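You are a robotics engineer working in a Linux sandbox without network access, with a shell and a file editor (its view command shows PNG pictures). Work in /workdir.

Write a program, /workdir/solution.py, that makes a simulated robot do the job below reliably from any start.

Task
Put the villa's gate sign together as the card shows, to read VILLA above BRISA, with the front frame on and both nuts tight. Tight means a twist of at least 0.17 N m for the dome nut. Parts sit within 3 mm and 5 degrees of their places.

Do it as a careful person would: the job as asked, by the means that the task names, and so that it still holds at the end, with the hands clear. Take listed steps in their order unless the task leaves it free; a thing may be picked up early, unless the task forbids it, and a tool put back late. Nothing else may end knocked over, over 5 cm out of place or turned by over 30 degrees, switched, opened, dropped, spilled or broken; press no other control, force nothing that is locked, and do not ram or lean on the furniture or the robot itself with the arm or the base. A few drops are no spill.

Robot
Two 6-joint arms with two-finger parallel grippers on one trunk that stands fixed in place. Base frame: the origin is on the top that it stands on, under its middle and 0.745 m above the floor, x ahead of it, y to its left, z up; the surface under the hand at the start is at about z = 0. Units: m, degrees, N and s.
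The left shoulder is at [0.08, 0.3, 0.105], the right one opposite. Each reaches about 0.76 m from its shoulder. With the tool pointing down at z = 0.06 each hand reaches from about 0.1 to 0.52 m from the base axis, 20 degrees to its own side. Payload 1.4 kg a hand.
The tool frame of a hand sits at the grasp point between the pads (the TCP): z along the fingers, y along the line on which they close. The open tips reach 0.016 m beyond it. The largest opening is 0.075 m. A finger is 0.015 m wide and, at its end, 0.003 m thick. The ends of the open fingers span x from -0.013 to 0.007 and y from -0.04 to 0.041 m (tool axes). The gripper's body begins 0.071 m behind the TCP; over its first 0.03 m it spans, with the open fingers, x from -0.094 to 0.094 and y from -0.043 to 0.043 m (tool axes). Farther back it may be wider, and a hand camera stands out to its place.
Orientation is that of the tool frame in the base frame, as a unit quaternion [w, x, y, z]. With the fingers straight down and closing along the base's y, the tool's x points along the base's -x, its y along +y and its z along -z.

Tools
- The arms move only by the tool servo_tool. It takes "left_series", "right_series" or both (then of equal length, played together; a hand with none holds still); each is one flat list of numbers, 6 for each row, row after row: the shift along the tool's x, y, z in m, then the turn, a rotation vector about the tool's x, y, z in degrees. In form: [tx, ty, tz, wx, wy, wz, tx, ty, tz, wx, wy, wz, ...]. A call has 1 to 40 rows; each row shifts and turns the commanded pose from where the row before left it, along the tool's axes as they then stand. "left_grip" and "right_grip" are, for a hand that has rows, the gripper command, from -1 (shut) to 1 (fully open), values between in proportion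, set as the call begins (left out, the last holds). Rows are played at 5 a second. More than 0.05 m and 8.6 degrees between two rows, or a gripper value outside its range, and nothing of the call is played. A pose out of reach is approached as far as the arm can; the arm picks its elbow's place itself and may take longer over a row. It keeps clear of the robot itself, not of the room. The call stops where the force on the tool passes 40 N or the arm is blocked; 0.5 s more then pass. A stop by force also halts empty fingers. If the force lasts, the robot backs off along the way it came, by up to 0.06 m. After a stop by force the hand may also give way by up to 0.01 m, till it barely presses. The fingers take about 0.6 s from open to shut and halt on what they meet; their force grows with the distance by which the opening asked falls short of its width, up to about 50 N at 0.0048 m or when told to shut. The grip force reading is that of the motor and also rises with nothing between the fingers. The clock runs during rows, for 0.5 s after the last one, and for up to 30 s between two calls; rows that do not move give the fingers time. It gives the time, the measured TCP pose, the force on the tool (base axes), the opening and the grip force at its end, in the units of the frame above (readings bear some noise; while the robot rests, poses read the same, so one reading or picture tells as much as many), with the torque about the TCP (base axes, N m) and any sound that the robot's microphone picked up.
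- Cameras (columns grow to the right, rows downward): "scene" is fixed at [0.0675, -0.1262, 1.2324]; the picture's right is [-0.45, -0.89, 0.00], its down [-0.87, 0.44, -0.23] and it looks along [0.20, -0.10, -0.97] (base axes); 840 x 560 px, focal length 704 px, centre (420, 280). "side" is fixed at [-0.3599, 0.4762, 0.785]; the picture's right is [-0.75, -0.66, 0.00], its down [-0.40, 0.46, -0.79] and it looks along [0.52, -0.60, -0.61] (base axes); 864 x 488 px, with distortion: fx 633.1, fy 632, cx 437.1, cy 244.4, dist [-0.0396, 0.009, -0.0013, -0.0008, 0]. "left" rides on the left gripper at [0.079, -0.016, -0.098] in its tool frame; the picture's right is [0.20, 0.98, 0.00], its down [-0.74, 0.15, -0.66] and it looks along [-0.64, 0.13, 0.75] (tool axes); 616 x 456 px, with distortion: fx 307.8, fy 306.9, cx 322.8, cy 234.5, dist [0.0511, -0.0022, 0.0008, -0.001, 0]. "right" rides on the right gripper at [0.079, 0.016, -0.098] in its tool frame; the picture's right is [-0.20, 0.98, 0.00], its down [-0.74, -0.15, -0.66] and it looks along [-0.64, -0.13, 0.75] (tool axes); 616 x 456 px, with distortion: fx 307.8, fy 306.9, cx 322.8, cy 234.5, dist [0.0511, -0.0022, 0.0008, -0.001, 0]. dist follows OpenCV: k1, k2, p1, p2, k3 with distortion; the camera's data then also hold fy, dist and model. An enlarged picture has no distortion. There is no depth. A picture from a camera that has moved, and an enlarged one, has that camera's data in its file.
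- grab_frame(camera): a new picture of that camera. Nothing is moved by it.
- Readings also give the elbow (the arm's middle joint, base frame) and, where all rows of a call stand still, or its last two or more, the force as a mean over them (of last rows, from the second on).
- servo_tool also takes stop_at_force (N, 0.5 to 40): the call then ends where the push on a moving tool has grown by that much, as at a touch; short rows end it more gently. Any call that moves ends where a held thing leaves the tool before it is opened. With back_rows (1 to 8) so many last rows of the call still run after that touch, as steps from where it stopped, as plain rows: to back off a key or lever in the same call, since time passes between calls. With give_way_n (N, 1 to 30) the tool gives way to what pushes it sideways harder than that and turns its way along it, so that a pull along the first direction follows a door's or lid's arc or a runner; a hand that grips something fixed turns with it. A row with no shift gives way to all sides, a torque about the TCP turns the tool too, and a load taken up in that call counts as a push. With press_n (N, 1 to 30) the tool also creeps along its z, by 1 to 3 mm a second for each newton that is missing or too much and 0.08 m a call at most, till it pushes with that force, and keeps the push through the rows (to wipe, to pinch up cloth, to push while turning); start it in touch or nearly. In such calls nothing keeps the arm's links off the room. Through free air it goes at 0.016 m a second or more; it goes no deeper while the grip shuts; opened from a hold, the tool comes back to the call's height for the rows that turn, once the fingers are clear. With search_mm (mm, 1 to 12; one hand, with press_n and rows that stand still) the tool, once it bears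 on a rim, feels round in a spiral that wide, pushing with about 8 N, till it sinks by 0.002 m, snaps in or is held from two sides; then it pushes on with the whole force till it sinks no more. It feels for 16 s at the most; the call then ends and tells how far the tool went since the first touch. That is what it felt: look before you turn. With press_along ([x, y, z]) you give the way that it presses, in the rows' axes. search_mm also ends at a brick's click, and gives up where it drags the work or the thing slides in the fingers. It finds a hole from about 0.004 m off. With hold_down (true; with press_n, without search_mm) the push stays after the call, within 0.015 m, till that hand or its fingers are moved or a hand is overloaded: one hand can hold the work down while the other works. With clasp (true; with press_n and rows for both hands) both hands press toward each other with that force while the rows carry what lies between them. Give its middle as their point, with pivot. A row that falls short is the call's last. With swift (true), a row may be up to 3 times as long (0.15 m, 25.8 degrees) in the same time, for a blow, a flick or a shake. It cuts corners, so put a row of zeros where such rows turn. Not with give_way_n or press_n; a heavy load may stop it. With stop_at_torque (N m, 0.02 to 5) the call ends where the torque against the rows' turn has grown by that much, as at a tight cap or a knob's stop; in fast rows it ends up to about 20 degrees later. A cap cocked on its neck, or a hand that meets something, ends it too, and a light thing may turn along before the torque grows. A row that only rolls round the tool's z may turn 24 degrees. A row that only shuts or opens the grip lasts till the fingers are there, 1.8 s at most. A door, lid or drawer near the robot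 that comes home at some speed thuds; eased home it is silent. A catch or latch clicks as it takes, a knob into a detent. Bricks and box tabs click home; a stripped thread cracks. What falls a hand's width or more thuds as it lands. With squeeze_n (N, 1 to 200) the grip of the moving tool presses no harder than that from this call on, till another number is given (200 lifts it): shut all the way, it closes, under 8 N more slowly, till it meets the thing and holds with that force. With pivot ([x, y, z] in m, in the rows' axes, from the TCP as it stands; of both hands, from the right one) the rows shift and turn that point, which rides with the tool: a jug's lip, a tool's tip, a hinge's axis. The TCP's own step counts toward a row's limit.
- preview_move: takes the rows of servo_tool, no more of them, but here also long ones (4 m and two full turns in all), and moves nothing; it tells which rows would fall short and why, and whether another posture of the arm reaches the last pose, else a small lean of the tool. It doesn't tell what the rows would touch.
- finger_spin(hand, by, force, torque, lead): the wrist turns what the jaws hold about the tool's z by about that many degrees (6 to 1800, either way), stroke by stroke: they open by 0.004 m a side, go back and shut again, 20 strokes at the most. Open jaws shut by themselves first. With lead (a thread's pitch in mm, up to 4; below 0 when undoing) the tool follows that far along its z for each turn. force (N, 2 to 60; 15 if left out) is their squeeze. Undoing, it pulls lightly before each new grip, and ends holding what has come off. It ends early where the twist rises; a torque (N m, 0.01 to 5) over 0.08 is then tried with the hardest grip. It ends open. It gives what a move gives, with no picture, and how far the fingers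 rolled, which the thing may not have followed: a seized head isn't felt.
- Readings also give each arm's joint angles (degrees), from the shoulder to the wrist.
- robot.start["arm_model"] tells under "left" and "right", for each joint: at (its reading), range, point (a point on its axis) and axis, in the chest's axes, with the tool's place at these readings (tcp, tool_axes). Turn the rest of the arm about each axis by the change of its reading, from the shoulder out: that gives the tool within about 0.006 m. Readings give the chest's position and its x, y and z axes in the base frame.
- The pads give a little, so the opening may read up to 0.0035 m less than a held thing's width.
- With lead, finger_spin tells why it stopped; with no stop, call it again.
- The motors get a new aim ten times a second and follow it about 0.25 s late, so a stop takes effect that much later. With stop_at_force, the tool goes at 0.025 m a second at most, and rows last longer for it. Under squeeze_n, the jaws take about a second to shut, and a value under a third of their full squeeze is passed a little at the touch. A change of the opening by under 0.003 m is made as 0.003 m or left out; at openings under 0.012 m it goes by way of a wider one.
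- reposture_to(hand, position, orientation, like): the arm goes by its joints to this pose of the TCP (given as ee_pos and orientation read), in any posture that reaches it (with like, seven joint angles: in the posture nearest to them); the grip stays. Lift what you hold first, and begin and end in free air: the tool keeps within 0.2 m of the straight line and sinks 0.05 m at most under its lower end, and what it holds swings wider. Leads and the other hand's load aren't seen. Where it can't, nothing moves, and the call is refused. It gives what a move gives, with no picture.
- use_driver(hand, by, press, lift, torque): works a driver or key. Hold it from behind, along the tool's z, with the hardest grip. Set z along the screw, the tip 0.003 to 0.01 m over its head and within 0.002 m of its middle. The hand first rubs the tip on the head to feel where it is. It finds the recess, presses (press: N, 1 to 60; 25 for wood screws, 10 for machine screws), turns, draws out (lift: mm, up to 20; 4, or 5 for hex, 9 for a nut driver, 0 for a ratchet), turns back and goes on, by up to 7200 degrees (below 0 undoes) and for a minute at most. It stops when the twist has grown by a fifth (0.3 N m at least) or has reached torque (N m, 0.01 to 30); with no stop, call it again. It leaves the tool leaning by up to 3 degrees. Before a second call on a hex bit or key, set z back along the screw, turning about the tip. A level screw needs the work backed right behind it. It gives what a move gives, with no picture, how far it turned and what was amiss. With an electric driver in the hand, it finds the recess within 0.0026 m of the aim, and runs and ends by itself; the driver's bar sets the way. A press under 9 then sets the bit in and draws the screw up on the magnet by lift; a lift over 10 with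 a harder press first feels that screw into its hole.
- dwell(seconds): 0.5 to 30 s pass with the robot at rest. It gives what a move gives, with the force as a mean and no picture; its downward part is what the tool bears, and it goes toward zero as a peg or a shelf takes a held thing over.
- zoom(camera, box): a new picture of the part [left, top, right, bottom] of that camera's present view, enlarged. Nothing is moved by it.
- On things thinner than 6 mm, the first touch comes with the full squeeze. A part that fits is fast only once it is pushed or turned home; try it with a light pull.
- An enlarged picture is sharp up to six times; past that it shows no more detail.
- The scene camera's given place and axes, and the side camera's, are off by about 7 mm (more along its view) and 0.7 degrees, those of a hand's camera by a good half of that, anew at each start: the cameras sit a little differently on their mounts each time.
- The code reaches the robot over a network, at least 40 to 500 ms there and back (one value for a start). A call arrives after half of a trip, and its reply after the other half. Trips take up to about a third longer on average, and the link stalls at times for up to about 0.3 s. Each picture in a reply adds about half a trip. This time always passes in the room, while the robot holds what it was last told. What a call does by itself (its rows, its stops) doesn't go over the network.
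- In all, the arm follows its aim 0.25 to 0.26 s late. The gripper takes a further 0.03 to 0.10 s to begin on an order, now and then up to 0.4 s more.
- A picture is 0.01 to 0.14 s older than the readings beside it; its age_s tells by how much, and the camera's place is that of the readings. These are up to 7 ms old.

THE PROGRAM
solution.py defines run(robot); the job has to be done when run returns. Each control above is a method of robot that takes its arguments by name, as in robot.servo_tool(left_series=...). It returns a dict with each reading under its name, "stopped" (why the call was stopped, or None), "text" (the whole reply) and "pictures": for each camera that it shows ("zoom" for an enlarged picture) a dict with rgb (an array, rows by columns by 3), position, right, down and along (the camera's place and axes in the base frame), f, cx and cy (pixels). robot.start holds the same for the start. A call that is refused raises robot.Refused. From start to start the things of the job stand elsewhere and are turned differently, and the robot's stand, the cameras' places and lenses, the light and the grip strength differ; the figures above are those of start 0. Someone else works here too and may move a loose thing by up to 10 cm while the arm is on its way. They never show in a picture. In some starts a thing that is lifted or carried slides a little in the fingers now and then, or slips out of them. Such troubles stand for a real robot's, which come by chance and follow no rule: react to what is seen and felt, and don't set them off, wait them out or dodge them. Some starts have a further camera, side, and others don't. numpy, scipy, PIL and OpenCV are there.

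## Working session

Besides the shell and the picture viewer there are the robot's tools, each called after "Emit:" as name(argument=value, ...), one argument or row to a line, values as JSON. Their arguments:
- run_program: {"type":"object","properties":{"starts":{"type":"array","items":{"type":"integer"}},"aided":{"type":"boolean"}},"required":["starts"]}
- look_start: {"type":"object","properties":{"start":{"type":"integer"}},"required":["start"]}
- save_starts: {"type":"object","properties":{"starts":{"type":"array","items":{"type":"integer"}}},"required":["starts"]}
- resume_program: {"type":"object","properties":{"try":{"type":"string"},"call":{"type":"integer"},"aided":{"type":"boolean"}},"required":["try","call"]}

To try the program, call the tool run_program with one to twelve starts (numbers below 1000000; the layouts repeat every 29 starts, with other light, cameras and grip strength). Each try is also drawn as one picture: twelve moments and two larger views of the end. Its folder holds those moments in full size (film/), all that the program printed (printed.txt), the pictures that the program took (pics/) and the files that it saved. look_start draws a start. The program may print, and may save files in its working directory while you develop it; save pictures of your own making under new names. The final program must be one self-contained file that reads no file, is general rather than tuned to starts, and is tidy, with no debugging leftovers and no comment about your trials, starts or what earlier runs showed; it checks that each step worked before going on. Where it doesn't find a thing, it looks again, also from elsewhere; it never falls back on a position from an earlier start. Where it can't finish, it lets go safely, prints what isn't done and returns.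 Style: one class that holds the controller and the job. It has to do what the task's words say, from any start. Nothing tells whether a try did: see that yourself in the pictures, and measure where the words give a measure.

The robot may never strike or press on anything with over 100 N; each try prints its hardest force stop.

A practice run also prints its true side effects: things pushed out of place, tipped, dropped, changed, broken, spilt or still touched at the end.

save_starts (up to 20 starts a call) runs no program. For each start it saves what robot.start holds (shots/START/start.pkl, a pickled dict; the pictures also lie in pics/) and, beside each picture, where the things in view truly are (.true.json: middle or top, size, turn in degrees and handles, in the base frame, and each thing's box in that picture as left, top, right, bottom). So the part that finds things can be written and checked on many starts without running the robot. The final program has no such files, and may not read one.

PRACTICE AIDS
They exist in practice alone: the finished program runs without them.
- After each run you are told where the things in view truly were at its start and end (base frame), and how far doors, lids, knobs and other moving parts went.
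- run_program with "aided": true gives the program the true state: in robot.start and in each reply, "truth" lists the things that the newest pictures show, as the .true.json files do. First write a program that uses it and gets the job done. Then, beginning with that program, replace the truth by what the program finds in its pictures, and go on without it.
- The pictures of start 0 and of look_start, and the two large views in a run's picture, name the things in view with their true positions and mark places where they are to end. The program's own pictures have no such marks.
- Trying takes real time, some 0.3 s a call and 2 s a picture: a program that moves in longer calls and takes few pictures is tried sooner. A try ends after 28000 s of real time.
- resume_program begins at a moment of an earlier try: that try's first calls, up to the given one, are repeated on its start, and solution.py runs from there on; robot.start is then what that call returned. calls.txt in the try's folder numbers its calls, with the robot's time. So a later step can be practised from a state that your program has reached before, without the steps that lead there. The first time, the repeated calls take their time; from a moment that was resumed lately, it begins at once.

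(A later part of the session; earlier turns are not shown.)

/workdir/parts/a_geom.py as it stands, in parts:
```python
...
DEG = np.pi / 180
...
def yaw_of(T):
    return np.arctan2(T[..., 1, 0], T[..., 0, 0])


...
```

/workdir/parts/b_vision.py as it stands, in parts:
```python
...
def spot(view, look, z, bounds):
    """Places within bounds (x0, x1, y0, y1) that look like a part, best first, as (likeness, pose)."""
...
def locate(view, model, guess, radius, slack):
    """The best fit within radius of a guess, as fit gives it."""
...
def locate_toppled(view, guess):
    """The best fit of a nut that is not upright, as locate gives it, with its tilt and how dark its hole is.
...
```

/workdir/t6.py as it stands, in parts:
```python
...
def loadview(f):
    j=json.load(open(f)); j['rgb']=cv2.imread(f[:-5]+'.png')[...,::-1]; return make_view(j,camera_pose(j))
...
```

```bash
cd /workdir; sed -n 860,1160p parts/d_class.py
```

```text
        """Lowers the held frame until both its eyes are well down the studs, lets go and checks that it lies flat."""
        part = self.held
        self.carry(hand, place)
        self.hold_over(hand, place, 30, 3, STUD_X)
        for _ in range(4):
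            self.hold_over(hand, place, 17, 0.7, STUD_X)
            self.sink(hand, self.tool_for(shift(z=max(-self.tips_over_load(), 0)) @ place))
            self.watch(hand, 4)
            self.note(f"frame at {v6(inverse(place) @ self.on_sign(hand))}")  #D
            if apply(self.on_sign(hand), box((-STUD_X, STUD_X), (0,)))[:, 2].max() < BOSS_TOP + 8:
                break
            self.rise(hand, 12)
        else:
            raise RuntimeError("the frame does not go over the studs")
        self.release(hand, 10)
        if not self.check_frame(hand, part, 6):
            raise RuntimeError("the frame does not lie flat on the sign")

    def check_frame(self, hand, part, radius):
        """Takes the frame as mounted if, and tells whether, it is seen flat on the tiles and centred on the studs."""
        view, seated, self.framed = self.look(hand), False, True
        with suppress(RuntimeError):
            self.sight(hand, self.sign, radius, view)
            place = self.sign["pose"] @ shift(z=BOSS_TOP)
            T, share, count = self.find(view, part, place, 12, (6, 6, 8, 6, 6, 6))
            off = np.abs(to_vector(inverse(place) @ T))
            self.note(f"frame off {v6(inverse(place) @ T)} {share:.2f} {count}", view, [(frame_face_edges, T)])  #D
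            seated = bool(share > 0.6 and count > 80 and (off < (2.8, 2.2, 2.8, 2 * DEG, 1.5 * DEG, 1.3 * DEG)).all())
        self.framed = seated
        self.loose = [other for other in self.loose if other is not part or not seated]
        return seated

    def wrench(self, end, yaw, z):
        """Tool poses with the fingertips round a stud at a height."""
        return self.sign["pose"] @ flat(STUD_X * end, 0, yaw, z) @ DOWN @ shift(z=-TIP)

    def stroke(self, hand, end):
        """The widest clockwise arc about a stud that a hand can follow, as a list of turns."""
        yaws = np.arange(0, -720, -7) * DEG
        q = self.joints_for(hand, self.wrench(end, yaws, NUT_SEAT + 8))
        fine = leeway(q) > 12 * DEG
        fine[fine] = self.room(hand, q[fine], self.surroundings(), hand_points(44, 25)) > 6
        return max(np.split(yaws, np.flatnonzero(~fine)), key=len)[1:]

    def twist(self, hand, end, angles, **options):
        """Turns the hand about a stud through angles, following the thread. Tells whether a torque stop ended it."""
        axis = self.sign["pose"] @ shift(STUD_X * end)
        path = self.joints_for(hand, axis @ flat(0, 0, angles, angles / (2 * np.pi)) @ inverse(axis) @ self.tool(hand))
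        path = path[np.logical_and.accumulate(leeway(path) > DEG)]
        return len(path) > 0 and self.play(hand, path + self.aim[hand] - self.joints(hand), **options)

    def touch_stud(self, hand, place, tolerance):
        """Presses the held nut lightly down at a place over a stud. Returns how high the fingertips then are."""
        self.hold_over(hand, place, 4, tolerance, 12)
        self.sink(hand, self.tool_for(shift(z=-5.5) @ place))
        return self.tip_height(hand)

    def start_nut(self, hand, end, _):
        """Sets the held nut on its stud and gives it a first turn.

        The nut's face first feels the stud's top, beside a finger so that it cannot swivel. That tells how far along
        the camera's line of sight the nut really is, and it shows afterward whether it has dropped onto the thread.
        """
        part, yaws = self.held, self.stroke(hand, end)
        place = flat(STUD_X * end, 0, yaws[0] - yaw_of(inverse(part["hold"]) @ DOWN), STUD_TOP)
        self.carry(hand, place)
        self.hold_over(hand, place, 16, 3, 12)
        top = self.touch_stud(hand, shift(-7.5 * np.sin(yaws[0]), 7.5 * np.cos(yaws[0])) @ place, 1.2)
        nut = self.tool(hand) @ part["hold"]
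        ray, error = (nut - self.eye(hand))[:3, 3], np.clip(self.on_sign(hand)[2, 3] - STUD_TOP + 0.3, -2.5, 2.5)
        part["hold"] = inverse(self.tool(hand)) @ pose(p=-ray * error / ray[2]) @ nut
        self.trace(f"depth error {error:.2f}")  #D
        for k, radius in enumerate([0, 0] + [1] * 3 + [2] * 5):
            self.rise(hand, 6)
            drop = top - self.touch_stud(hand, shift(radius * np.cos(2.4 * k), radius * np.sin(2.4 * k)) @ place, 0.5)
            self.trace(f"drop {drop:.2f}")  #D
            if drop > 1.4:
                break
        else:
            raise RuntimeError("the nut does not go onto its stud")
        self.held, self.nuts[end] = None, False
        self.loose = [other for other in self.loose if other is not part]
        self.twist(hand, end, yaws[1:] - yaws[0], stop_at_torque=0.15)
        self.grip(hand, 44)
        self.wind(hand, end)

    def nut_height(self, hand, end, guess):
        """Measures how high the nut sits on its stud."""
        T = self.sign["pose"] @ shift(STUD_X * end, 0, guess)
        view = self.look(hand, apply(T, [(0, 0, FACE["nut"])])[0], 26)
        T, share, _ = locate(view, nut_edges, T, 4, (0.4, 0.4, 3, 0.01, 0.01, 0.01))
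        x, y, z = (inverse(self.sign["pose"]) @ T)[:3, 3]
        self.note(f"nut at {x:.2f} {y:.2f} {z:.2f} {share:.2f} sign {v6(self.sign['pose'])[[0, 1, 5]]}", view, [(nut_edges, T)])  #D
        if share < 0.4 or np.hypot(x - STUD_X * end, y) > 3:
            del self.nuts[end]
            raise RuntimeError("the nut is not on its stud")
        return z

    def wind(self, hand, end):
        """Winds a nut down its stud stroke by stroke, with open fingers on each way back, and pulls it tight."""
        yaws, heights, idle, stopped = self.stroke(hand, end), [STUD_TOP - 2.5], [0.05], False
        for _ in range(8 + round(2200 * DEG / np.ptp(yaws))):
            def goal():
                return self.wrench(end, yaws[0], heights[-1] + 4)

            def look():
                self.sight(hand, self.sign, 5)

            back = self.joints_for(hand, self.wrench(end, yaws[::-2], heights[-1] + 12))
            back = back[back[:, 5] < self.joints(hand)[5]]
            self.arrive(hand, list(back + self.lag[hand]) + [self.posture(hand, goal()) + self.lag[hand]], 12, 1)
            look()
            heights.append(self.nut_height(hand, end, heights[-1] - 0.5))
            if self.miss(hand, goal(), 12) > 1.2:
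                self.hover(hand, goal, 0, 1.2, look, 12)
            seated = heights[-1] < NUT_SEAT + 2.5 and (stopped or heights[-1] > heights[-2] - 0.12)
            self.grip(hand, 0, 6, 200 if seated else 15)
            if seated:
                self.nuts[end] = self.tighten(hand, end, np.clip(np.median(idle), 0, 0.25))
            else:
                stopped = self.twist(hand, end, yaws[1:] - yaws[0], stop_at_torque=0.15)
                idle += [] if stopped else [self.torque(hand)]
                self.trace(f"stroke stopped {stopped} J6 {self.joints(hand)[5] / DEG:.0f} t6 {self.torque(hand):.2f} M {self.reading[hand + '_wrist_torque']} F {self.reading[hand + '_force']} w {self.opening(hand):.1f}")  #D
            self.grip(hand, 44)
            if self.nuts[end]:
                return self.rise(hand)
        raise RuntimeError("the nut does not get tight")

    def torque(self, hand):
        """The twist about the wrist's last axis, where the friction of the other joints does not enter."""
        wrist = self.read_pose(hand) @ inverse(FLANGE)
        lever = (self.read_pose(hand) - wrist)[:3, 3] / 1000
        return -(self.reading[hand + "_wrist_torque"] + np.cross(lever, self.reading[hand + "_force"])) @ wrist[:3, 0]

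    def tighten(self, hand, end, friction):
        """Turns in small steps until the twist is well over what is asked, or turns the sign or slips the fingers."""
        before, twists = yaw_of(self.sign["pose"]), [0]
        for _ in range(30):
            self.twist(hand, end, np.array([-2, -2]) * DEG)
            twists.append(self.torque(hand) - friction)
            self.trace(f"tighten J6 {self.joints(hand)[5] / DEG:.1f} t6 {self.torque(hand):.2f} - {friction:.2f} M {self.reading[hand + '_wrist_torque']} F {self.reading[hand + '_force']} sign {v6(self.sign['pose'])[[0, 1, 5]]}")  #D
            if np.mean(twists[-2:]) > TIGHT:
                return True
            if twists[-1] > 0.2:
                self.sight(hand, self.sign, 5)
                if np.sin(before - yaw_of(self.sign["pose"])) > 2 * DEG:
                    return True
        return bool(np.convolve(twists, np.ones(4) / 4).max() > 0.75 * TIGHT)

    def resume_nut(self, end):
        """Comes back to a nut that is on its stud but not yet tight."""
        hand = max(SIDE, key=lambda hand: len(self.stroke(hand, end)))
        self.take_turn(hand)
        self.travel(hand, self.posture(hand, self.wrench(end, self.stroke(hand, end)[0], STUD_TOP + HOVER)), 44)
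        self.sight(hand, self.sign, 25)
        self.wind(hand, end)

    # ---- the order of work

    def jobs(self):
        """What may be mounted next: (part, places on the sign, the step, the step's argument, extra cost by hand)."""
        if len(self.tiles) < 10:
            return [(part, [self.slot_pose(slot)], self.lay_tile, slot, dict.fromkeys(SIDE, self.slot_cost(slot)))
                    for slot in self.open_slots() for part in self.loose if part["letter"] == WORDS[slot[0]][slot[1]]]
        if not self.framed:
            return [(part, flat(0, 0, np.array([0, np.pi]), BOSS_TOP), self.fit_frame, None, dict.fromkeys(SIDE, 0))
                    for part in self.loose if part["kind"] == "frame"]
        for part in self.loose:
            if part["kind"] == "toppled nut":
                angle = 60 * DEG if part["tilt"] < 105 * DEG else min(part["tilt"] - 90 * DEG, 86 * DEG)
                tipped = shift(z=BELLY) @ turn(1, -angle) @ shift(z=-BELLY)
                places = inverse(self.sign["pose"]) @ self.stages(part, self.heights([part]))[::7] @ tipped
                return [(part, places, None, None, dict.fromkeys(SIDE, 0))]
        strokes = {(hand, end): len(self.stroke(hand, end)) for hand in SIDE for end in (1, -1)}
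        return [(part, flat(STUD_X * end, 0, np.arange(0, 360, 15) * DEG, STUD_TOP), self.start_nut, end,
                 {hand: 300 / strokes[hand, end] - 10 if strokes[hand, end] > 9 else np.inf for hand in SIDE})
                for part in self.loose if part["kind"] == "nut" for end in (1, -1) if end not in self.nuts]

    def stray(self, part):
        """Whether a loose tile or nut lies on the sign, where it is in the way."""
        x, y, _ = (inverse(self.sign["pose"]) @ part["pose"])[:3, 3]
        return part["kind"] != "frame" and abs(x) < 115 and abs(y) < 72 and part["pose"][2, 3] > 2

    @staticmethod
    def clearing(parts):
        """Jobs that only move parts to a free place on the table."""
        return [(part, [np.eye(4)], None, None, dict.fromkeys(SIDE, np.inf)) for part in parts]

    def best_move(self, jobs, cramped=False):
        """The cheapest move that serves one of the jobs, with the way to finish it, if there is any."""
        moves, detours = [], []
        for part, places, finish, where, extra in jobs:
            goals, heights = self.sign["pose"] @ np.array(places), self.heights([part], 0 if cramped else 2)
            heights -= np.minimum(0.3 * heights, 4 * cramped)
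            move, picks, ends = self.plan(part, goals, heights, extra)
            moves.append((move, part, finish, where))
            least = min(cost.min() for cost in picks.values())
            detours.append((least, (part, goals, heights, picks, ends), finish, where))
        for least, problem, finish, where in sorted(detours, key=lambda item: item[0]):
            if least + 11 < min(move[0] for move, *_ in moves):
                moves.append((self.detour(*problem), problem[0], finish, where))
        return min((item for item in moves if np.isfinite(item[0][0])), key=lambda item: item[0][0], default=None)

    def next_move(self):
        """The best move that the present step of the job allows.

        Where none leaves the hand room to spare, a cramped one is tried: the soft arm just stops on what it meets.
        Failing that, a neighbour of a wanted part is moved out of the way.
        """
        jobs = self.clearing(filter(self.stray, self.loose)) or self.jobs()
        neighbours = [part for part in self.loose for wanted, *_ in jobs
                      if 0 < gap(part["pose"], wanted["pose"]) < RADIUS[part["kind"]] + RADIUS[wanted["kind"]] + 15]
        move = self.best_move(jobs) or self.best_move(jobs, True) or self.best_move(self.clearing(neighbours), True)
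        if not move:
            missing = ", ".join(self.missing())
            raise RuntimeError(f"not found: {missing}" if missing else "no part is within reach")
        return move

    def advance(self):
        """Makes the next move. A grasp or a place that has failed counts as costlier from then on."""
        self.sign["pose"] = self.sign["mapped"]
        for end, tight in self.nuts.items():
            if not tight:
                return self.resume_nut(end)
        move, part, finish, where = self.next_move()
        hand, grasp, target, final = move[1:]
        self.note(f"== {part['kind']} {part['letter']} at {np.round(v6(part['pose'])[[0, 1, 2, 5]])} {hand} cost {move[0]:.1f} grasp {grasp['width']} {grasp['cost']:.1f} to {where if final and finish != self.fit_frame else np.round(v6(target)[[0, 1, 5]])}", loud=True)  #D
        self.take_turn(hand)
        tool = part["pose"] @ grasp["tool"]
        if not any(other == hand and np.allclose(tool, T) for other, T, _ in self.avoided):
            self.avoided.append((hand, tool, self.penalty(hand, tool)))
            if self.avoided[-1][2]:
                self.trace(f"penalty {self.avoided[-1][2]}")  #D
                return
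        self.avoided.append((hand, tool, 25))
        self.pick(hand, part, grasp)
        if not self.held:
            return
        self.avoided[-1] = hand, target @ grasp["tool"], 8
        if final and finish:
            finish(hand, where, inverse(self.sign["mapped"]) @ target)
        else:
            self.set_down(hand, target)
        self.avoided.pop()

    def let_go(self):
        """Sets down whatever is held and lifts both hands clear."""
        for _ in range(3):
            with suppress(*self.troubles):
                if self.held:
                    self.put_aside(self.held["hand"])
        if self.held:
            hand = self.held["hand"]
            with suppress(*self.troubles):
                load = apply(self.tool(hand) @ self.held["hold"], UNDERSIDE[self.held["kind"]])
                self.sink(hand, shift(z=-max(headroom(self.heights([self.held]), load), 0)) @ self.tool(hand))
            with suppress(*self.troubles):
                self.release(hand, 12)
        for hand in SIDE:
            with suppress(*self.troubles):
                if self.tip_height(hand) < HOVER:
                    if self.reading[hand + "_finger_force"] > 5:
                        self.grip(hand, min(self.opening(hand) + 12, 75))
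                    self.rise(hand)

    def undone(self):
        tiles, tight = len(self.tiles), sum(self.nuts.values())
        return ([f"{10 - tiles} tiles"] * (tiles < 10) + ["the frame"] * (not self.framed)
                + [f"{2 - tight} nuts"] * (tight < 2))

    def run(self):
        """Works on until the job is done, or until many moves and setbacks have brought no headway."""
        best, idle, surveyed = 0, 0, False
        while self.undone() and idle < 60:
            try:
                (self.advance if surveyed else self.survey)()
                idle, surveyed = idle + 1, True
            except self.troubles as trouble:
                print("Setback:", trouble)
                self.note(f"SETBACK {trouble}")  #D
                self.trace(__import__("traceback").format_exc()) if not isinstance(trouble, RuntimeError) else 0  #D
                idle, surveyed = idle + 5, False
                self.let_go()
            mounted = len(self.tiles) + self.framed + len(self.nuts) + sum(self.nuts.values())
            if mounted > best:
                best, idle = mounted, 0
        for hand in SIDE:
            with suppress(*self.troubles):
                self.park(hand)
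        undone = ", ".join(self.undone())
        print(f"Not done: {undone}" if undone else "The sign is together and both nuts are tight.")


def run(robot):
    GateSign(robot).run()
```

```bash
cd /workdir; ls runs/055_start183545 runs/055_start183545/film; cat mont.py; cat runs/055_start755939/printed.txt; ls runs/055_start755939/pics | tail -30
```

```text
runs/055_start183545:
calls.txt
film
film.png
pics
printed.txt
solution.py

runs/055_start183545/film:
00_0s.png
01_45s.png
02_91s.png
03_135s.png
04_198s.png
05_307s.png
06_434s.png
07_682s.png
08_810s.png
09_952s.png
10_1193s.png
11_1342s.png
import sys,cv2,numpy as np
def mont(files,out,cols=2,scale=1.0):
    ims=[]
    for f in files:
        im=cv2.imread(f) if isinstance(f,str) else f
        if scale!=1: im=cv2.resize(im,None,fx=scale,fy=scale,interpolation=cv2.INTER_AREA if scale<1 else cv2.INTER_CUBIC)
        if isinstance(f,str):
            im=im.copy(); cv2.putText(im,f.split('/')[-1][:-4],(5,18),0,.55,(0,0,255),1,cv2.LINE_AA)
        ims.append(im)
    h=max(i.shape[0] for i in ims); w=max(i.shape[1] for i in ims)
    while len(ims)%cols: ims.append(np.zeros((h,w,3),np.uint8))
    ims=[cv2.copyMakeBorder(i,0,h-i.shape[0],0,w-i.shape[1],0) for i in ims]
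    cv2.imwrite(out,np.vstack([np.hstack(ims[i:i+cols]) for i in range(0,len(ims),cols)]))
if __name__=='__main__':
    mont(sys.argv[4:],sys.argv[1],int(sys.argv[2]),float(sys.argv[3]))
Setback: a tile does not lie flat in its place
Setback: the left arm was stopped: stopped in row 7 (left hand): the held thing left the tool; the commanded pose is now the measured one
Setback: the toppled nut is not where it was
Setback: the left arm was stopped: stopped in row 10 (left hand): the held thing left the tool; the commanded pose is now the measured one
Setback: the left arm was stopped: stopped in row 8 (left hand): the held thing left the tool; the commanded pose is now the measured one
Not done: 2 nuts
741_zoom.json
741_zoom.png
742_zoom.json
742_zoom.png
743_zoom.json
743_zoom.png
749_zoom.json
749_zoom.png
753_zoom.json
753_zoom.png
757_zoom.json
757_zoom.png
761_zoom.json
761_zoom.png
765_zoom.json
765_zoom.png
769_zoom.json
769_zoom.png
773_zoom.json
773_zoom.png
777_zoom.json
777_zoom.png
781_zoom.json
781_zoom.png
785_zoom.json
785_zoom.png
790_zoom.json
790_zoom.png
794_zoom.json
794_zoom.png
```

```bash
cd /workdir; python3 mont.py view/a.png 4 0.6 runs/055_start755939/pics/{743,749,753,757,761,765,769,773,777,781,785,790}_zoom.png; python3 - <<'E'
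import cv2,glob
from mont import mont
fs=[sorted(glob.glob(d+'/film/11_*'))[0] for d in sorted(glob.glob('runs/055_start*'))]
print(cv2.imread(fs[0]).shape)
E
```

```text
(400, 640, 3)
```

View /workdir/view/a.png

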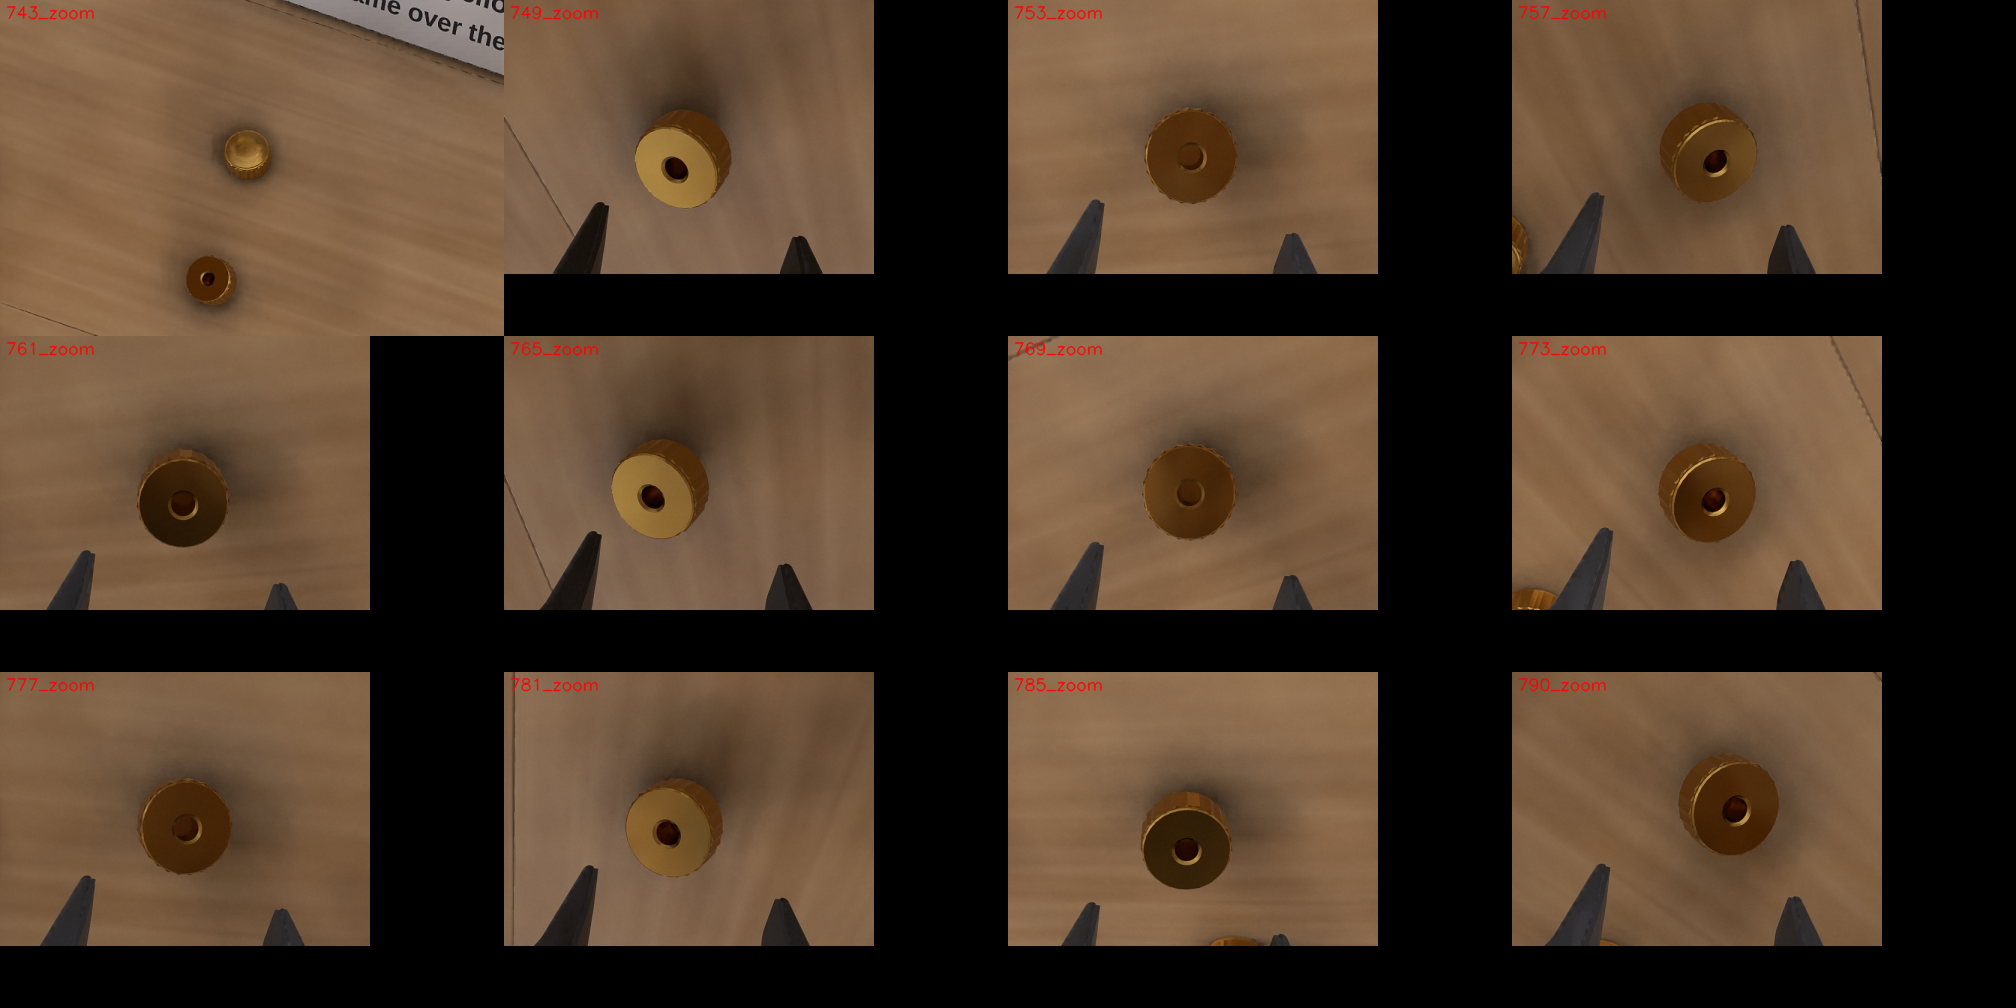

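```bash
cd /workdir; cat t6.py; grep -n "def locate_toppled" -A48 parts/b_vision.py; grep -n "def nut_edges" -A40 parts/b_vision.py; cat parts/c_grasp.py
```

```text
import json,glob,numpy as np,cv2
import solution as S
from solution import *
np.set_printoptions(precision=2,suppress=True,linewidth=200)
def loadview(f):
    j=json.load(open(f)); j['rgb']=cv2.imread(f[:-5]+'.png')[...,::-1]; return make_view(j,camera_pose(j))
if __name__=='__main__':
  sign0=flat(320,-250,-90*DEG)
  V=[]
  for f in sorted(glob.glob('runs/008_start0/pics/*_zoom.json')):
    j=json.load(open(f))
    if 'position' not in j or j['position'][2]>.5 or j['f']>330: continue
    v=loadview(f); tool=None
    if np.hypot(*(v['pose'][:2,3]-sign0[:2,3]))>200: continue
    T,sh,n=locate(v,sign_edges,sign0,25,(25,25,25,5,5,5))
    if n>70: V.append((f,v,T,n))
  print(len(V))
  V=V[::2]
  for t,w in ((2.5,7),(3,7.4),(3.5,7.8),(4,8.2),(4.5,8.7),(5,9)):
    S.PLATE_TOP=t; S.WALL_TOP=w; E=[]; Z=[]
    for f,v,T,n in V:
        T,sh,n=fit([v],sign_edges,T,(5,5,5,3,3,3),[1,.6,.6])
        pts,nn,tg,good=find_edges(v,T,sign_edges,.6); uv,d=project(v,apply(T,pts)); e=((tg-uv)*nn).sum(1)*d/v['f']; E+=list(np.abs(e[good]))
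        for slot in ((1,0),(1,4)):
            U,sh,n=locate(v,tile_edges,T@GateSign.slot_pose(slot),3,(3,3,3,.5,.5,2))
            if sh>.8 and n>70: Z.append((inverse(T)@U)[:3,3]-GateSign.slot_pose(slot)[:3,3])
    print(t,np.median(E),np.mean(np.minimum(E,.4)),len(Z),np.mean(Z,0),np.std(Z,0))
def zoomfile(run,call):
    calls=[int(l.split()[0]) for l in open(f'runs/{run}/calls.txt') if 'zoom' in l and l.split()[0].isdigit()]
    return sorted(glob.glob(f'runs/{run}/pics/*_zoom.json'),key=lambda f:int(f.split('/')[-1].split('_')[0]))[calls.index(call)-len(calls)]
380:def locate_toppled(view, guess):
381-    """The best fit of a nut that is not upright, as locate gives it, with its tilt and how dark its hole is.
382-
383-    An outline can suit two tilts. Lying on the side is then taken to be the likelier one.
384-    """
385-    fits = [locate(view, nut_edges, guess @ turn(2, yaw * DEG) @ toppled(tilt * DEG), 6, (4, 4, 4, 20, 20, 0.01))
386-            for tilt in (90, 130, 165) for yaw in range(0, 360, 45)]
387-    T, share, count = max(fits, key=lambda result: result[1] * result[2] * (1.3 if abs(result[0][2, 2]) < 0.15 else 1))
388-    face = plane_grid(-7, 7, -7, 7, 1)
389-    light, radii = colours(view, apply(T, face))[..., 0], np.linalg.norm(face, axis=-1)
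390-    tilt, yaw = np.arccos(T[2, 2]), np.arctan2(T[1, 2], T[0, 2])
391-    x, y, z = apply(T, [(0, 0, KNURL)])[0]
392-    return flat(x, y, yaw, z - BELLY), share, count, tilt, np.median(light[radii > 4.5]) - np.median(light[radii < 2.2])
393-
394-
395-def locate_face(view, guess, radius, slack):
396-    """The fit, as locate gives it, of the frame's top face; no points agree where the fit is poor.
397-
398-    Against shadows and other iron that face stands out only by its own grey, which is sought along its long bars.
399-    """
400-    image, greys = np.log(view["image"] + 12), []
401-    bars = box(np.linspace(-70, 70, 29), (-65.3, 0, 65.3), (FRAME_TOP,))
402-    uv = project(view, apply(guess @ shift(y=np.arange(-12, 13, 2)), bars))[0]
403-    for tones, seen in zip(sample(image, uv), sample(view["hidden"], uv, 1) == 0):
404-        if seen.sum() > 15:
405-            grey = np.median(tones[seen], 0)
406-            greys.append((np.minimum(np.linalg.norm(tones[seen] - grey, axis=1), 0.6).mean() + grey.max() / 4, *grey))
407-    if not greys:
408-        return guess, 0, 0
409-    unlike = 100 * np.tanh(2 * np.linalg.norm(image - min(greys)[1:], axis=-1))
410-    view = {**view, "cues": np.float32(unlike[..., None] * DARK_INSIDE)}
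411-    T, share, count = locate(view, frame_face_edges, guess, radius, slack)
412-    return (T, share, count) if share > 0.55 else (guess, 0, 0)
413-
414-
415-def read_letter(view, T):
416-    """The letter on a tile, its lead over the next best one, and its likeness."""
417-    grid = plane_grid(-13, 13, -14, 14, 0.5) + (0, 0, TILE_TOP)
418-    ink = -colours(view, apply(T, grid))[..., 0]
419-    seen = np.isfinite(ink)
420-    if seen.mean() < 0.5:
421-        return None, 0, 0
422-    scores = {}
423-    for letter, strokes in LETTERS.items():
424-        drawn = np.zeros((280, 260), np.float32)
425-        for width, stroke in strokes:
426-            corners = np.round((np.array(stroke) + (13, 14)) * 10).astype(np.int32)
427-            cv2.polylines(drawn, [corners], False, 1, int(width * 10))
428-        drawn = cv2.GaussianBlur(cv2.resize(drawn, ink.shape[::-1], interpolation=cv2.INTER_AREA), (0, 0), 0.8)
134:def nut_edges(eye, tilt=0):
135-    """The outline of a nut, and the rim of its hole where that faces the eye."""
136-    rest, angles = toppled(tilt), np.linspace(0, 2 * np.pi, 48, endpoint=False)
137-    body = apply(rest, np.vstack([arc((0, 0, z), radius, angles)[0] for radius, z in NUT_PROFILE]))
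138-    rays = (body - eye) @ Rotation.align_vectors([eye], [(0, 0, 1)])[0].as_matrix()
139-    ring = cv2.convexHull(np.float32(rays[:, :2] / rays[:, 2:] * np.linalg.norm(eye)), returnPoints=False)[:, 0]
140-    length = np.cumsum(np.linalg.norm(rays[ring, :2] - np.roll(rays[ring, :2], 1, 0), axis=1))
141-    marks = np.linspace(0, length[-1], 68, endpoint=False) + np.array([[-0.3], [0], [0.3]])
142-    before, points, after = np.stack([np.interp(marks, length, axis, period=length[-1]) for axis in body[ring].T], -1)
143-    edges = [joined([(points, after - before)], BRASS_INSIDE)]
144-    if rest[:3, 2] @ eye < -0.4 * np.linalg.norm(eye):
145-        points, along = arc((0, 0, 0.5), 3, angles[::2], -1)
146-        edges.append(joined([(apply(rest, points), along @ rest[:3, :3].T)], DARK_INSIDE))
147-    return merged(edges)
148-
149-
150-def foot_edges(eye):
151-    """The inner end of the plate that an arm stands on."""
152-    corners = [(34.5, 50), (34.5, 98), (-34.5, 98), (-34.5, 50)]
153-    edges = [skyline(line(a, b, 16, 0.1), [(0, 0), (0, 5)], eye) for a, b in zip(corners, corners[1:])]
154-    return joined(edges, DARK_INSIDE)
155-
156-
157-def finger_edges(eye, opening=75):
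158-    shape, edges = np.array([(-29.7, 0.2, -11.8), (-5.6, 0, 15.9), (5.7, 0, 16), (5.8, 1.3, 16.15), (5.8, 2.1, 16.15),
159-                             (5.4, 2.9, 16.6), (5.5, 7.8, -11), (5.6, 16.4, -31.8)]), []
160-    for s in (1, -1):
161-        corners = shape * (1, s, 1) + (0, s * opening / 2, 0)
162-        for i, count in ((0, 14), (1, 8), (3, 4), (5, 14), (6, 10)):
163-            edges.append(line(*corners[i:i + 2][::-s], count, 0.12))
164-    return joined(edges, DARK_INSIDE)
165-
166-
167-def hand_blocks(opening):
168-    """Corners of convex blocks that cover the gripper as its own camera sees it."""
169-    fingers = [np.vstack([box(x, (s * opening / 2, s * (opening / 2 + thick)), (z,)) for x, thick, z in levels])
170-               for s in (1, -1) for levels in ((((-6.7, 6.3), 3.5, 17), ((-31, 6.3), 8.5, -11)),
171-                                               (((-31, 6.3), 8.5, -11), ((-70, 6.3), 30, -62)))]
172-    return fingers + [box((-94, 8), (-62, 62), (-58, -100))]
173-
174-


# ---------------------------------------------------------------- grasps and the room that the hand takes

HOVER, TRAY_END = 45, 76.2
TIGHT = 0.37  # N m beyond the wrist's friction: twice what is asked, as the reading is rough
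RADIUS = {"tile": 34, "sign": 125, "frame": 115, **dict.fromkeys(NUTS, 16)}
SHAPES = {"tile": [TILE_SHAPE], "frame": FRAME_SHAPES, **dict.fromkeys(NUTS, [disc(0, 0, 13)])}
HEIGHT = {"tile": TILE_TOP, "frame": FRAME_TOP, "nut": NUT_TOP, "toppled nut": 2 * BELLY}
UNDERSIDE = {"tile": box((-15, 0, 15), (-29, -10, 10, 29)), **dict.fromkeys(NUTS, prism(disc(0, 0, 13)[::3], 0, 0)),
             "frame": np.vstack([box(np.linspace(-82, 82, 15), (-68, -62, 0, 62, 68)), box((-108, 108), (-9, 9)),
                                 box((-82, -76, 76, 82), np.linspace(-56, 56, 10))])}
HAND_BODY = np.vstack([box(np.linspace(-94, 6, 5), (-44, -22, 0, 22, 44), (-70, -100)), box((25,), (-12, 12), (-110,)),
                       box((63, 95), (-30, 0, 30), (-82, -114)), box((-76, -44, -12), (-32, 0, 32), (-140, -190))])
WRIST_BODY = box((-40, 0, 40, 80), (-45, 0, 45), (-45, 20, 85))
FOREARM_BODY = box(np.linspace(0, 210, 8), (-42, 0, 42), (15,))


def hand_points(opening, width):
    """Points of the hand in the tool frame, for fingers that go from an opening to a width."""
    levels = (TIP, -6, 3), (4, -16, 5), (-11, -30, 8), (-32, -48, 17), (-60, -75, 26)
    fingers = [box(np.linspace(far, 6, 3), s * np.array([width / 2 + 2.6, opening / 2, opening / 2 + thick]), (z,))
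               for z, far, thick in levels for s in (1, -1)]
    return np.vstack(fingers + [HAND_BODY])


HAND_MARGIN = np.clip(0.14 * (TIP - hand_points(0, 0)[:, 2]), 0, 10)


def make_grasps(ways, leans):
    """Ways are (place of the fingertips, turn, width, opening, cost, most lean at which the part can be mounted)."""
    return [{"tool": shift(*tips) @ shift(z=3.5 * abs(np.sin(lean * DEG))) @ turn(2, yaw * DEG) @ DOWN
             @ turn(1, -lean * DEG) @ shift(z=-TIP),
             "width": width, "opening": opening, "cost": cost + (lean / 12) ** 2, "mounts": abs(lean) <= most,
             "points": hand_points(opening, width), "closed": hand_points(width + 4, width)}
            for tips, yaw, width, opening, cost, most in ways for lean in leans]


GRASPS = {
    "tile": make_grasps([((0, 0, 5.2), yaw, 58, opening, cost, 24)
                         for yaw in (0, 180) for opening, cost in ((72, 0), (64, 2))]
                        + [((0, y, 3.5), yaw, 30, opening, cost + abs(y) / 6, -1)
                           for yaw in (90, 270) for y in (0, 14, -14) for opening, cost in ((44, 0.5), (36, 2.5))],
                        (0, 8, -8, 16, -16, 24, -24, 32, -32)),
    "nut": make_grasps([((0, 0, 2.8), yaw, 25.5, 42, 0, 0) for yaw in range(0, 360, 15)],
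                       (0, 10, -10, 20, -20, 30, -30)),
    "toppled nut": make_grasps([((0, 0, 7.5), yaw, 25.5, 42, 0, 90) for yaw in (0, 180)],
                               (0, 12, -12, 22, -22, 30, -30, 36, -36, 41, -41, 44, -43)),
    "frame": make_grasps([((0, y, 0.6), yaw, width, 30, cost, 16) for yaw in (0, 180)
                          for y, width, cost in ((0, 13.8, 0), (65.35, 10.7, 5), (-65.35, 10.7, 5))],
                         (0, 8, -8, 16, -16, 24, -24)),
}


def part_blocks(kind, T):
    """Corners of convex blocks that cover a part with a little to spare."""
    return [apply(T, prism(shape + np.sign(shape - shape.mean(0)), 0, HEIGHT[kind])) for shape in SHAPES[kind]]


def height_at(heights, points):
    cells = np.nan_to_num((points[..., :2] - MAP[::2]) / CELL).astype(int)
    return heights[np.clip(cells[..., 1], 0, heights.shape[0] - 1), np.clip(cells[..., 0], 0, heights.shape[1] - 1)]


def headroom(heights, points, needed=0):
    return (points[..., 2] - needed - height_at(heights, points)).min(-1)


def resting(heights, kind, T):
    """How a part comes to rest, at its place and turn, on what lies under it: with its middle as low as can be."""
    points = UNDERSIDE[kind] * (0.8 if kind == "tile" else 1)
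    floor = height_at(heights, apply(level(T), points)).astype(float)
    if kind in NUTS or not np.ptp(floor):
        return level(T, floor.max())
    z, along, across = linprog([1, 0, 0], -np.c_[np.ones(len(points)), points[:, :2]], -floor, bounds=(None, None)).x
    return level(T, z) @ turn(1, -np.arctan(along)) @ turn(0, np.arctan(across))


def robot_heights(offsets):
    """The robot's own plates, pedestals and mast, given how far off each arm's foot appears on the map.

    A wall behind the mast keeps either arm from reaching round it.
    """
    heights = np.zeros(plane_grid(*MAP, CELL).shape[:2], np.float32)
    for hand in SIDE:
        paint(heights, shift(*offsets[hand]) @ arm_base(hand), rectangle(-36, 36, -99, 99), 16, 0)
        paint(heights, shift(*offsets[hand]) @ arm_base(hand), disc(0, 0, 46), 150, 0)
    for shape, height in ((disc(0, 0, 50), 30), (disc(0, 0, 28), 900), (rectangle(-300, 0, -16, 16), 900)):
        paint(heights, shift(*sum(offsets.values()) / 2), shape, height, 0)
    return heights
```

```bash
cd /workdir; cat runs/055_start755939/pics/749_zoom.json; sed -n '736,800p' runs/055_start755939/calls.txt | cut -c1-160; cat t14.py | head -60
```

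```text
{"position": [0.4564, 0.2198, 0.1685], "right": [0.9532, -0.299, 0.0457], "down": [-0.2515, -0.6995, 0.6689], "along": [-0.168, -0.6491, -0.742], "f": 998.0, "cx": 337.3, "cy": 488.4, "age_s": 0.024}from t6 import *
import pickle
def load(run,n):
    g=GateSign.__new__(GateSign)
    class R: Refused=KeyError
    r=R(); r.start=pickle.load(open(f'runs/{run}/first.pkl','rb')); S._init(g,r)
    g.__dict__.update(pickle.load(open(f'runs/{run}/state{n:04d}.pkl','rb')))
    g.fixtures=robot_heights(g.feet)
    s=cv2.imdecode(g.scenery,-1).astype(np.float32); s[s==999]=np.nan; g.scenery=s; g.note=lambda *a,**k:0; g.trace=lambda *a:0
    return g
if __name__=='__main__':
  g=load('035_start20',611); part=g.loose[1]; g.avoided=[]
  (part,places,_,_,extra),=g.jobs(); goals=g.sign['pose']@places; H=g.heights([part]); G=GRASPS[part['kind']]
  for hand in SIDE:
    print(hand, g.effort(hand,part['pose'][None],G,H,'points',4)[0].reshape(-1,5).T)
    print(g.effort(hand,goals,G,H,'closed',4).min(0).reshape(-1,5).T)
  for lean in (35,41,45,-35,-41,-45,-48):
    gr=make_grasps([((0,0,9),0,25.5,42,0,True,90)],[lean])[0]; P=apply(gr['tool'],gr['points']); i=(P[:,2]-HAND_MARGIN).argmin(); print(lean,P[i,2],gr['points'][i])
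  for n,yaw in ((523,93),(529,93),(541,93),(543,93),(556,93),(558,93),(584,0),(611,0),(691,0),(589,0),(591,0)):
    v=loadview(zoomfile('035_start20',n)); g0=(244,-54) if yaw else (226,-97) if n>600 else (224,-35)
    g0=spot(v,'nut',0,np.repeat(g0,2)+(-50,50,-50,50))[0][1][:2,3]; res=[]
    for tilt in (110,120,130,140,150) if yaw else (180,):
        T=turn(1,tilt*DEG)@shift(z=-8); rest=shift(z=12)@T
        T,sh,c=locate(v,partial(nut_edges,rest=rest),flat(*g0,yaw*DEG),6,(6,6,10,3,10,30 if yaw else .01))
        res.append((c,sh,np.arccos((T@rest)[2,2])/DEG,(T@rest)[2,3]))
    print(n,np.array(max(res)))
```

```bash
cd /workdir; grep -n "left the tool" runs/055_start755939/calls.txt | cut -c1-200; awk '$1>=560' runs/055_start755939/calls.txt | cut -c1-110 | awk '{printf "%s:%s ", $1, substr($0, index($0,$2), 22)} END{print ""}' | cut -c1-200; sed -n '1,6p' runs/055_start755939/calls.txt | cut -c1-200; wc -l runs/055_start755939/calls.txt
```

```text
560:1020.6 s preview_move 561:1020.9 s preview_move 562:1026.4 s servo_tool 563:1031.8 s servo_tool 564:1032.0 s zoom 565:1033.5 s zoom 566:1036.6 s servo_tool 567:1036.9 s zoom 568:1039.8 s servo_too
1 0.2 s preview_move
2 7.4 s servo_tool
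3 7.6 s zoom
4 8.0 s preview_move
5 15.2 s servo_tool
6 15.4 s zoom
735 runs/055_start755939/calls.txt
```

```bash
cd /workdir; cat parts/z_debug.py; ls runs/052_start20236 | head; grep -h "^ *[0-9]* *upright\|upright " runs/05[0-4]_start*/trace.txt 2>/dev/null | head -20
```

```text
import pickle, os, time, sys
np.set_printoptions(precision=2, suppress=True, linewidth=200)
def v6(T): return to_vector(T) / (1, 1, 1, DEG, DEG, DEG)
def _overlay(view, items, gamma=.7):
    im = (255 * (view['image'][..., 2::-1] / 255.) ** gamma).astype(np.uint8).copy()
    im[view['hidden'] > 0] = im[view['hidden'] > 0] // 4 * 3 + np.array([50, 0, 0], np.uint8)
    for model, T in items:
        pts, n, tg, good = find_edges(view, T, model, .7)
        if not len(pts): continue
        uv, d = project(view, apply(T, pts)); e = np.abs(((tg - uv) * n).sum(1)) * d / view['f']
        for p, g, ee, dd in zip(uv, good, e, d):
            cv2.circle(im, tuple(int(a) for a in (p - .5) * 16), 18, (0, 255, 0) if g and ee < 2.5 * np.hypot(.5 * dd / view['f'], .1) else (0, 0, 255), -1, cv2.LINE_AA, 4)
    return im
def _trace(self, text):
    with open('trace.txt', 'a') as f: f.write(f"{self.count if hasattr(self,'count') else 0} {self.reading.get('clock', 0):.0f}s {text}\n")
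def _note(self, text, view=None, items=(), loud=False, chart=False):
    self.notes = getattr(self, 'notes', 0) + 1
    _trace(self, (f'[{self.notes}] ' if view is not None or chart else '') + text)
    if loud and getattr(self, 'verbose', False): print(text)
    if view is not None:
        im = _overlay(view, items); cv2.putText(im, f'{self.notes} {text[:12]}', (4, 16), 0, .5, (0, 0, 255), 1, cv2.LINE_AA)
        cv2.imwrite(f'n{self.notes:04d}.jpg', im, [cv2.IMWRITE_JPEG_QUALITY, 85])
    if chart:
        H = self.heights(); im = cv2.applyColorMap(np.uint8(np.minimum(np.sqrt(H) * 16, 255)), cv2.COLORMAP_JET)
        cv2.imwrite(f'n{self.notes:04d}.jpg', np.ascontiguousarray(np.swapaxes(im, 0, 1)[::-1, ::-1]))
    if loud or chart:
        state = {k: v for k, v in self.__dict__.items() if k not in ('robot', 'troubles', 'fixtures', 'lens', 'reading', 'scenery') and not callable(v)}
        state['scenery'] = cv2.imencode('.png', np.nan_to_num(self.scenery, nan=999).astype(np.uint16))[1]
        pickle.dump(state, open(f"state{self.count:04d}.pkl", 'wb'))
GateSign.note, GateSign.trace = _note, _trace
def _odd(self, reply):
    usual = ('left_', 'right_', 'clock', 'chest', 'text', 'pictures', 'stopped', 'truth')
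    extra = {k: str(v)[:90] for k, v in reply.items() if not k.startswith(usual) and 'allow a turn' not in k and 'every row' not in k and 'times; it' not in k}
    if extra or reply.get('stopped'): self.trace(f"ODD {extra} {reply.get('stopped')}")
    if os.path.exists('/workdir/verbose'): self.trace(reply['text'])
GateSign.odd = _odd
_init = GateSign.__init__
def _resume(self, robot):
    path = '/workdir/resume.txt'
    if robot.start.get('clock', 0) > 1 and os.path.exists(path):
        d, n = open(path).read().split()[:2]
        first = pickle.load(open(f'{d}/first.pkl', 'rb')); start = robot.start
        class R: pass
        r = R(); r.start = first; r.Refused = robot.Refused; _init(self, r); self.robot = robot
        self.__dict__.update(pickle.load(open(f'{d}/state{int(n):04d}.pkl', 'rb')))
        for part in self.loose + [self.sign]:
            part.setdefault('cover', None); part['tilt'] = part.get('tilt', 0) * (part['kind'] == 'toppled nut')
        self.fixtures = robot_heights(self.feet)
        if 'frame' in self.__dict__: self.framed = self.__dict__.pop('frame') is not None
        s = cv2.imdecode(self.scenery, -1).astype(np.float32); s[s == 999] = np.nan; self.scenery = s
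        self.reading.update(robot.servo_tool(left_series=[0.] * 6)); self.count += 1
        survey = self.survey
        def skip(): del self.survey
        self.survey = skip
    else:
        first = robot.start; _init(self, robot)
    pickle.dump({k: v for k, v in first.items() if k != 'truth'}, open('first.pkl', 'wb'))
GateSign.__init__ = _resume
calls.txt
film
film.png
first.pkl
n0001.jpg
n0002.jpg
n0003.jpg
n0004.jpg
n0005.jpg
n0006.jpg
334 669s upright 0.68 46 toppled 0.59 54 tilt 147 hole 0.03
335 669s upright 0.82 56 toppled 0.67 62 tilt 179 hole 0.09
362 717s upright 0.69 47 toppled 0.54 50 tilt 148 hole 0.03
363 717s upright 0.82 56 toppled 0.79 54 tilt 45 hole 0.08
390 765s upright 0.69 47 toppled 0.57 52 tilt 148 hole 0.04
391 765s upright 0.79 54 toppled 0.82 56 tilt 44 hole 0.08
491 934s upright 0.68 46 toppled 0.58 53 tilt 147 hole 0.04
492 934s upright 0.85 58 toppled 0.67 62 tilt 179 hole 0.10
590 1100s upright 0.68 46 toppled 0.54 50 tilt 148 hole 0.04
591 1100s upright 0.79 54 toppled 0.66 61 tilt 179 hole 0.09
656 1216s upright 0.66 45 toppled 0.53 49 tilt 126 hole 0.01
657 1216s upright 0.84 57 toppled 0.82 56 tilt 45 hole 0.08
686 1266s upright 0.72 49 toppled 0.57 52 tilt 146 hole 0.03
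687 1266s upright 0.81 55 toppled 0.67 62 tilt 178 hole 0.09
790 1437s upright 0.68 46 toppled 0.54 50 tilt 147 hole 0.03
791 1437s upright 0.78 53 toppled 0.66 61 tilt 179 hole 0.09
856 1544s upright 0.69 47 toppled 0.58 53 tilt 148 hole 0.03
857 1544s upright 0.84 57 toppled 0.66 61 tilt 180 hole 0.09
334 669s upright 0.69 47 toppled 0.55 51 tilt 148 hole 0.04
335 669s upright 0.82 56 toppled 0.67 62 tilt 179 hole 0.09
```

```bash
cd /workdir; cat > /tmp/t.py <<'E'
from t6 import *
import sys
run='055_start755939'
fs=sorted(glob.glob(f'runs/{run}/pics/*_zoom.json'),key=lambda f:int(f.split('/')[-1].split('_')[0]))
for f in fs:
    n=int(f.split('/')[-1].split('_')[0])
    if n<742: continue
    v=loadview(f)
    pl=spot(v,'nut',0,np.array([380,480,90,190]))
    if not pl: print(n,'none'); continue
    g=pl[0][1]
    T,sh,c=locate(v,nut_edges,g,9,(6,6,.15,.01,.01,.01))
    T2,sh2,c2,tilt,hole=locate_toppled(v,T)
    print(n,np.round(v['pose'][:3,3]),np.round(T[:2,3]),f'up {sh:.2f} {c} top {sh2:.2f} {c2} tilt {tilt/DEG:.0f} yaw {yaw_of(T2)/DEG:.0f} hole {hole:.2f} ratio {sh2*c2/sh/c:.2f}')
E
export PYTHONPATH=.:$PYTHONPATH; python3 /tmp/t.py
```

```text
742 [-195. -281. 1382.] [431. 147.] up 0.57 39 top 0.71 65 tilt 154 yaw -2 hole 0.31 ratio 2.05
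743 [-195. -281. 1382.] [431. 147.] up 0.63 43 top 0.68 63 tilt 156 yaw -29 hole 0.27 ratio 1.59
749 [456. 220. 168.] [430. 132.] up 0.24 16 top 0.83 76 tilt 157 yaw -17 hole 0.89 ratio 16.68
753 [350. 148. 164.] [439. 135.] up 0.62 42 top 0.65 60 tilt 137 yaw -10 hole 0.04 ratio 1.51
757 [409.  62. 160.] [437. 142.] up 0.31 21 top 0.84 77 tilt 157 yaw -22 hole 0.55 ratio 9.94
761 [325. 160. 146.] [445. 133.] up 0.63 43 top 0.64 59 tilt 138 yaw 10 hole 0.13 ratio 1.39
765 [448. 216. 163.] [431. 132.] up 0.26 18 top 0.80 74 tilt 156 yaw -17 hole 0.83 ratio 12.49
769 [356. 168. 163.] [438. 133.] up 0.60 41 top 0.68 63 tilt 156 yaw -9 hole 0.12 ratio 1.75
773 [388.  69. 159.] [438. 143.] up 0.28 19 top 0.83 76 tilt 156 yaw -22 hole 0.37 ratio 11.83
777 [351. 129. 163.] [440. 137.] up 0.74 50 top 0.72 66 tilt 162 yaw -8 hole 0.15 ratio 1.29
781 [415. 218. 161.] [430. 130.] up 0.40 27 top 0.79 73 tilt 156 yaw -15 hole 0.68 ratio 5.40
785 [306. 154. 127.] [452. 133.] up 0.53 36 top 0.65 44 tilt 111 yaw -168 hole 0.01 ratio 1.49
790 [382.  83. 160.] [438. 143.] up 0.46 31 top 0.75 69 tilt 154 yaw -23 hole 0.25 ratio 3.66
794 [307. 169. 126.] [451. 131.] up 0.63 43 top 0.51 47 tilt 92 yaw -38 hole 0.01 ratio 0.88
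```

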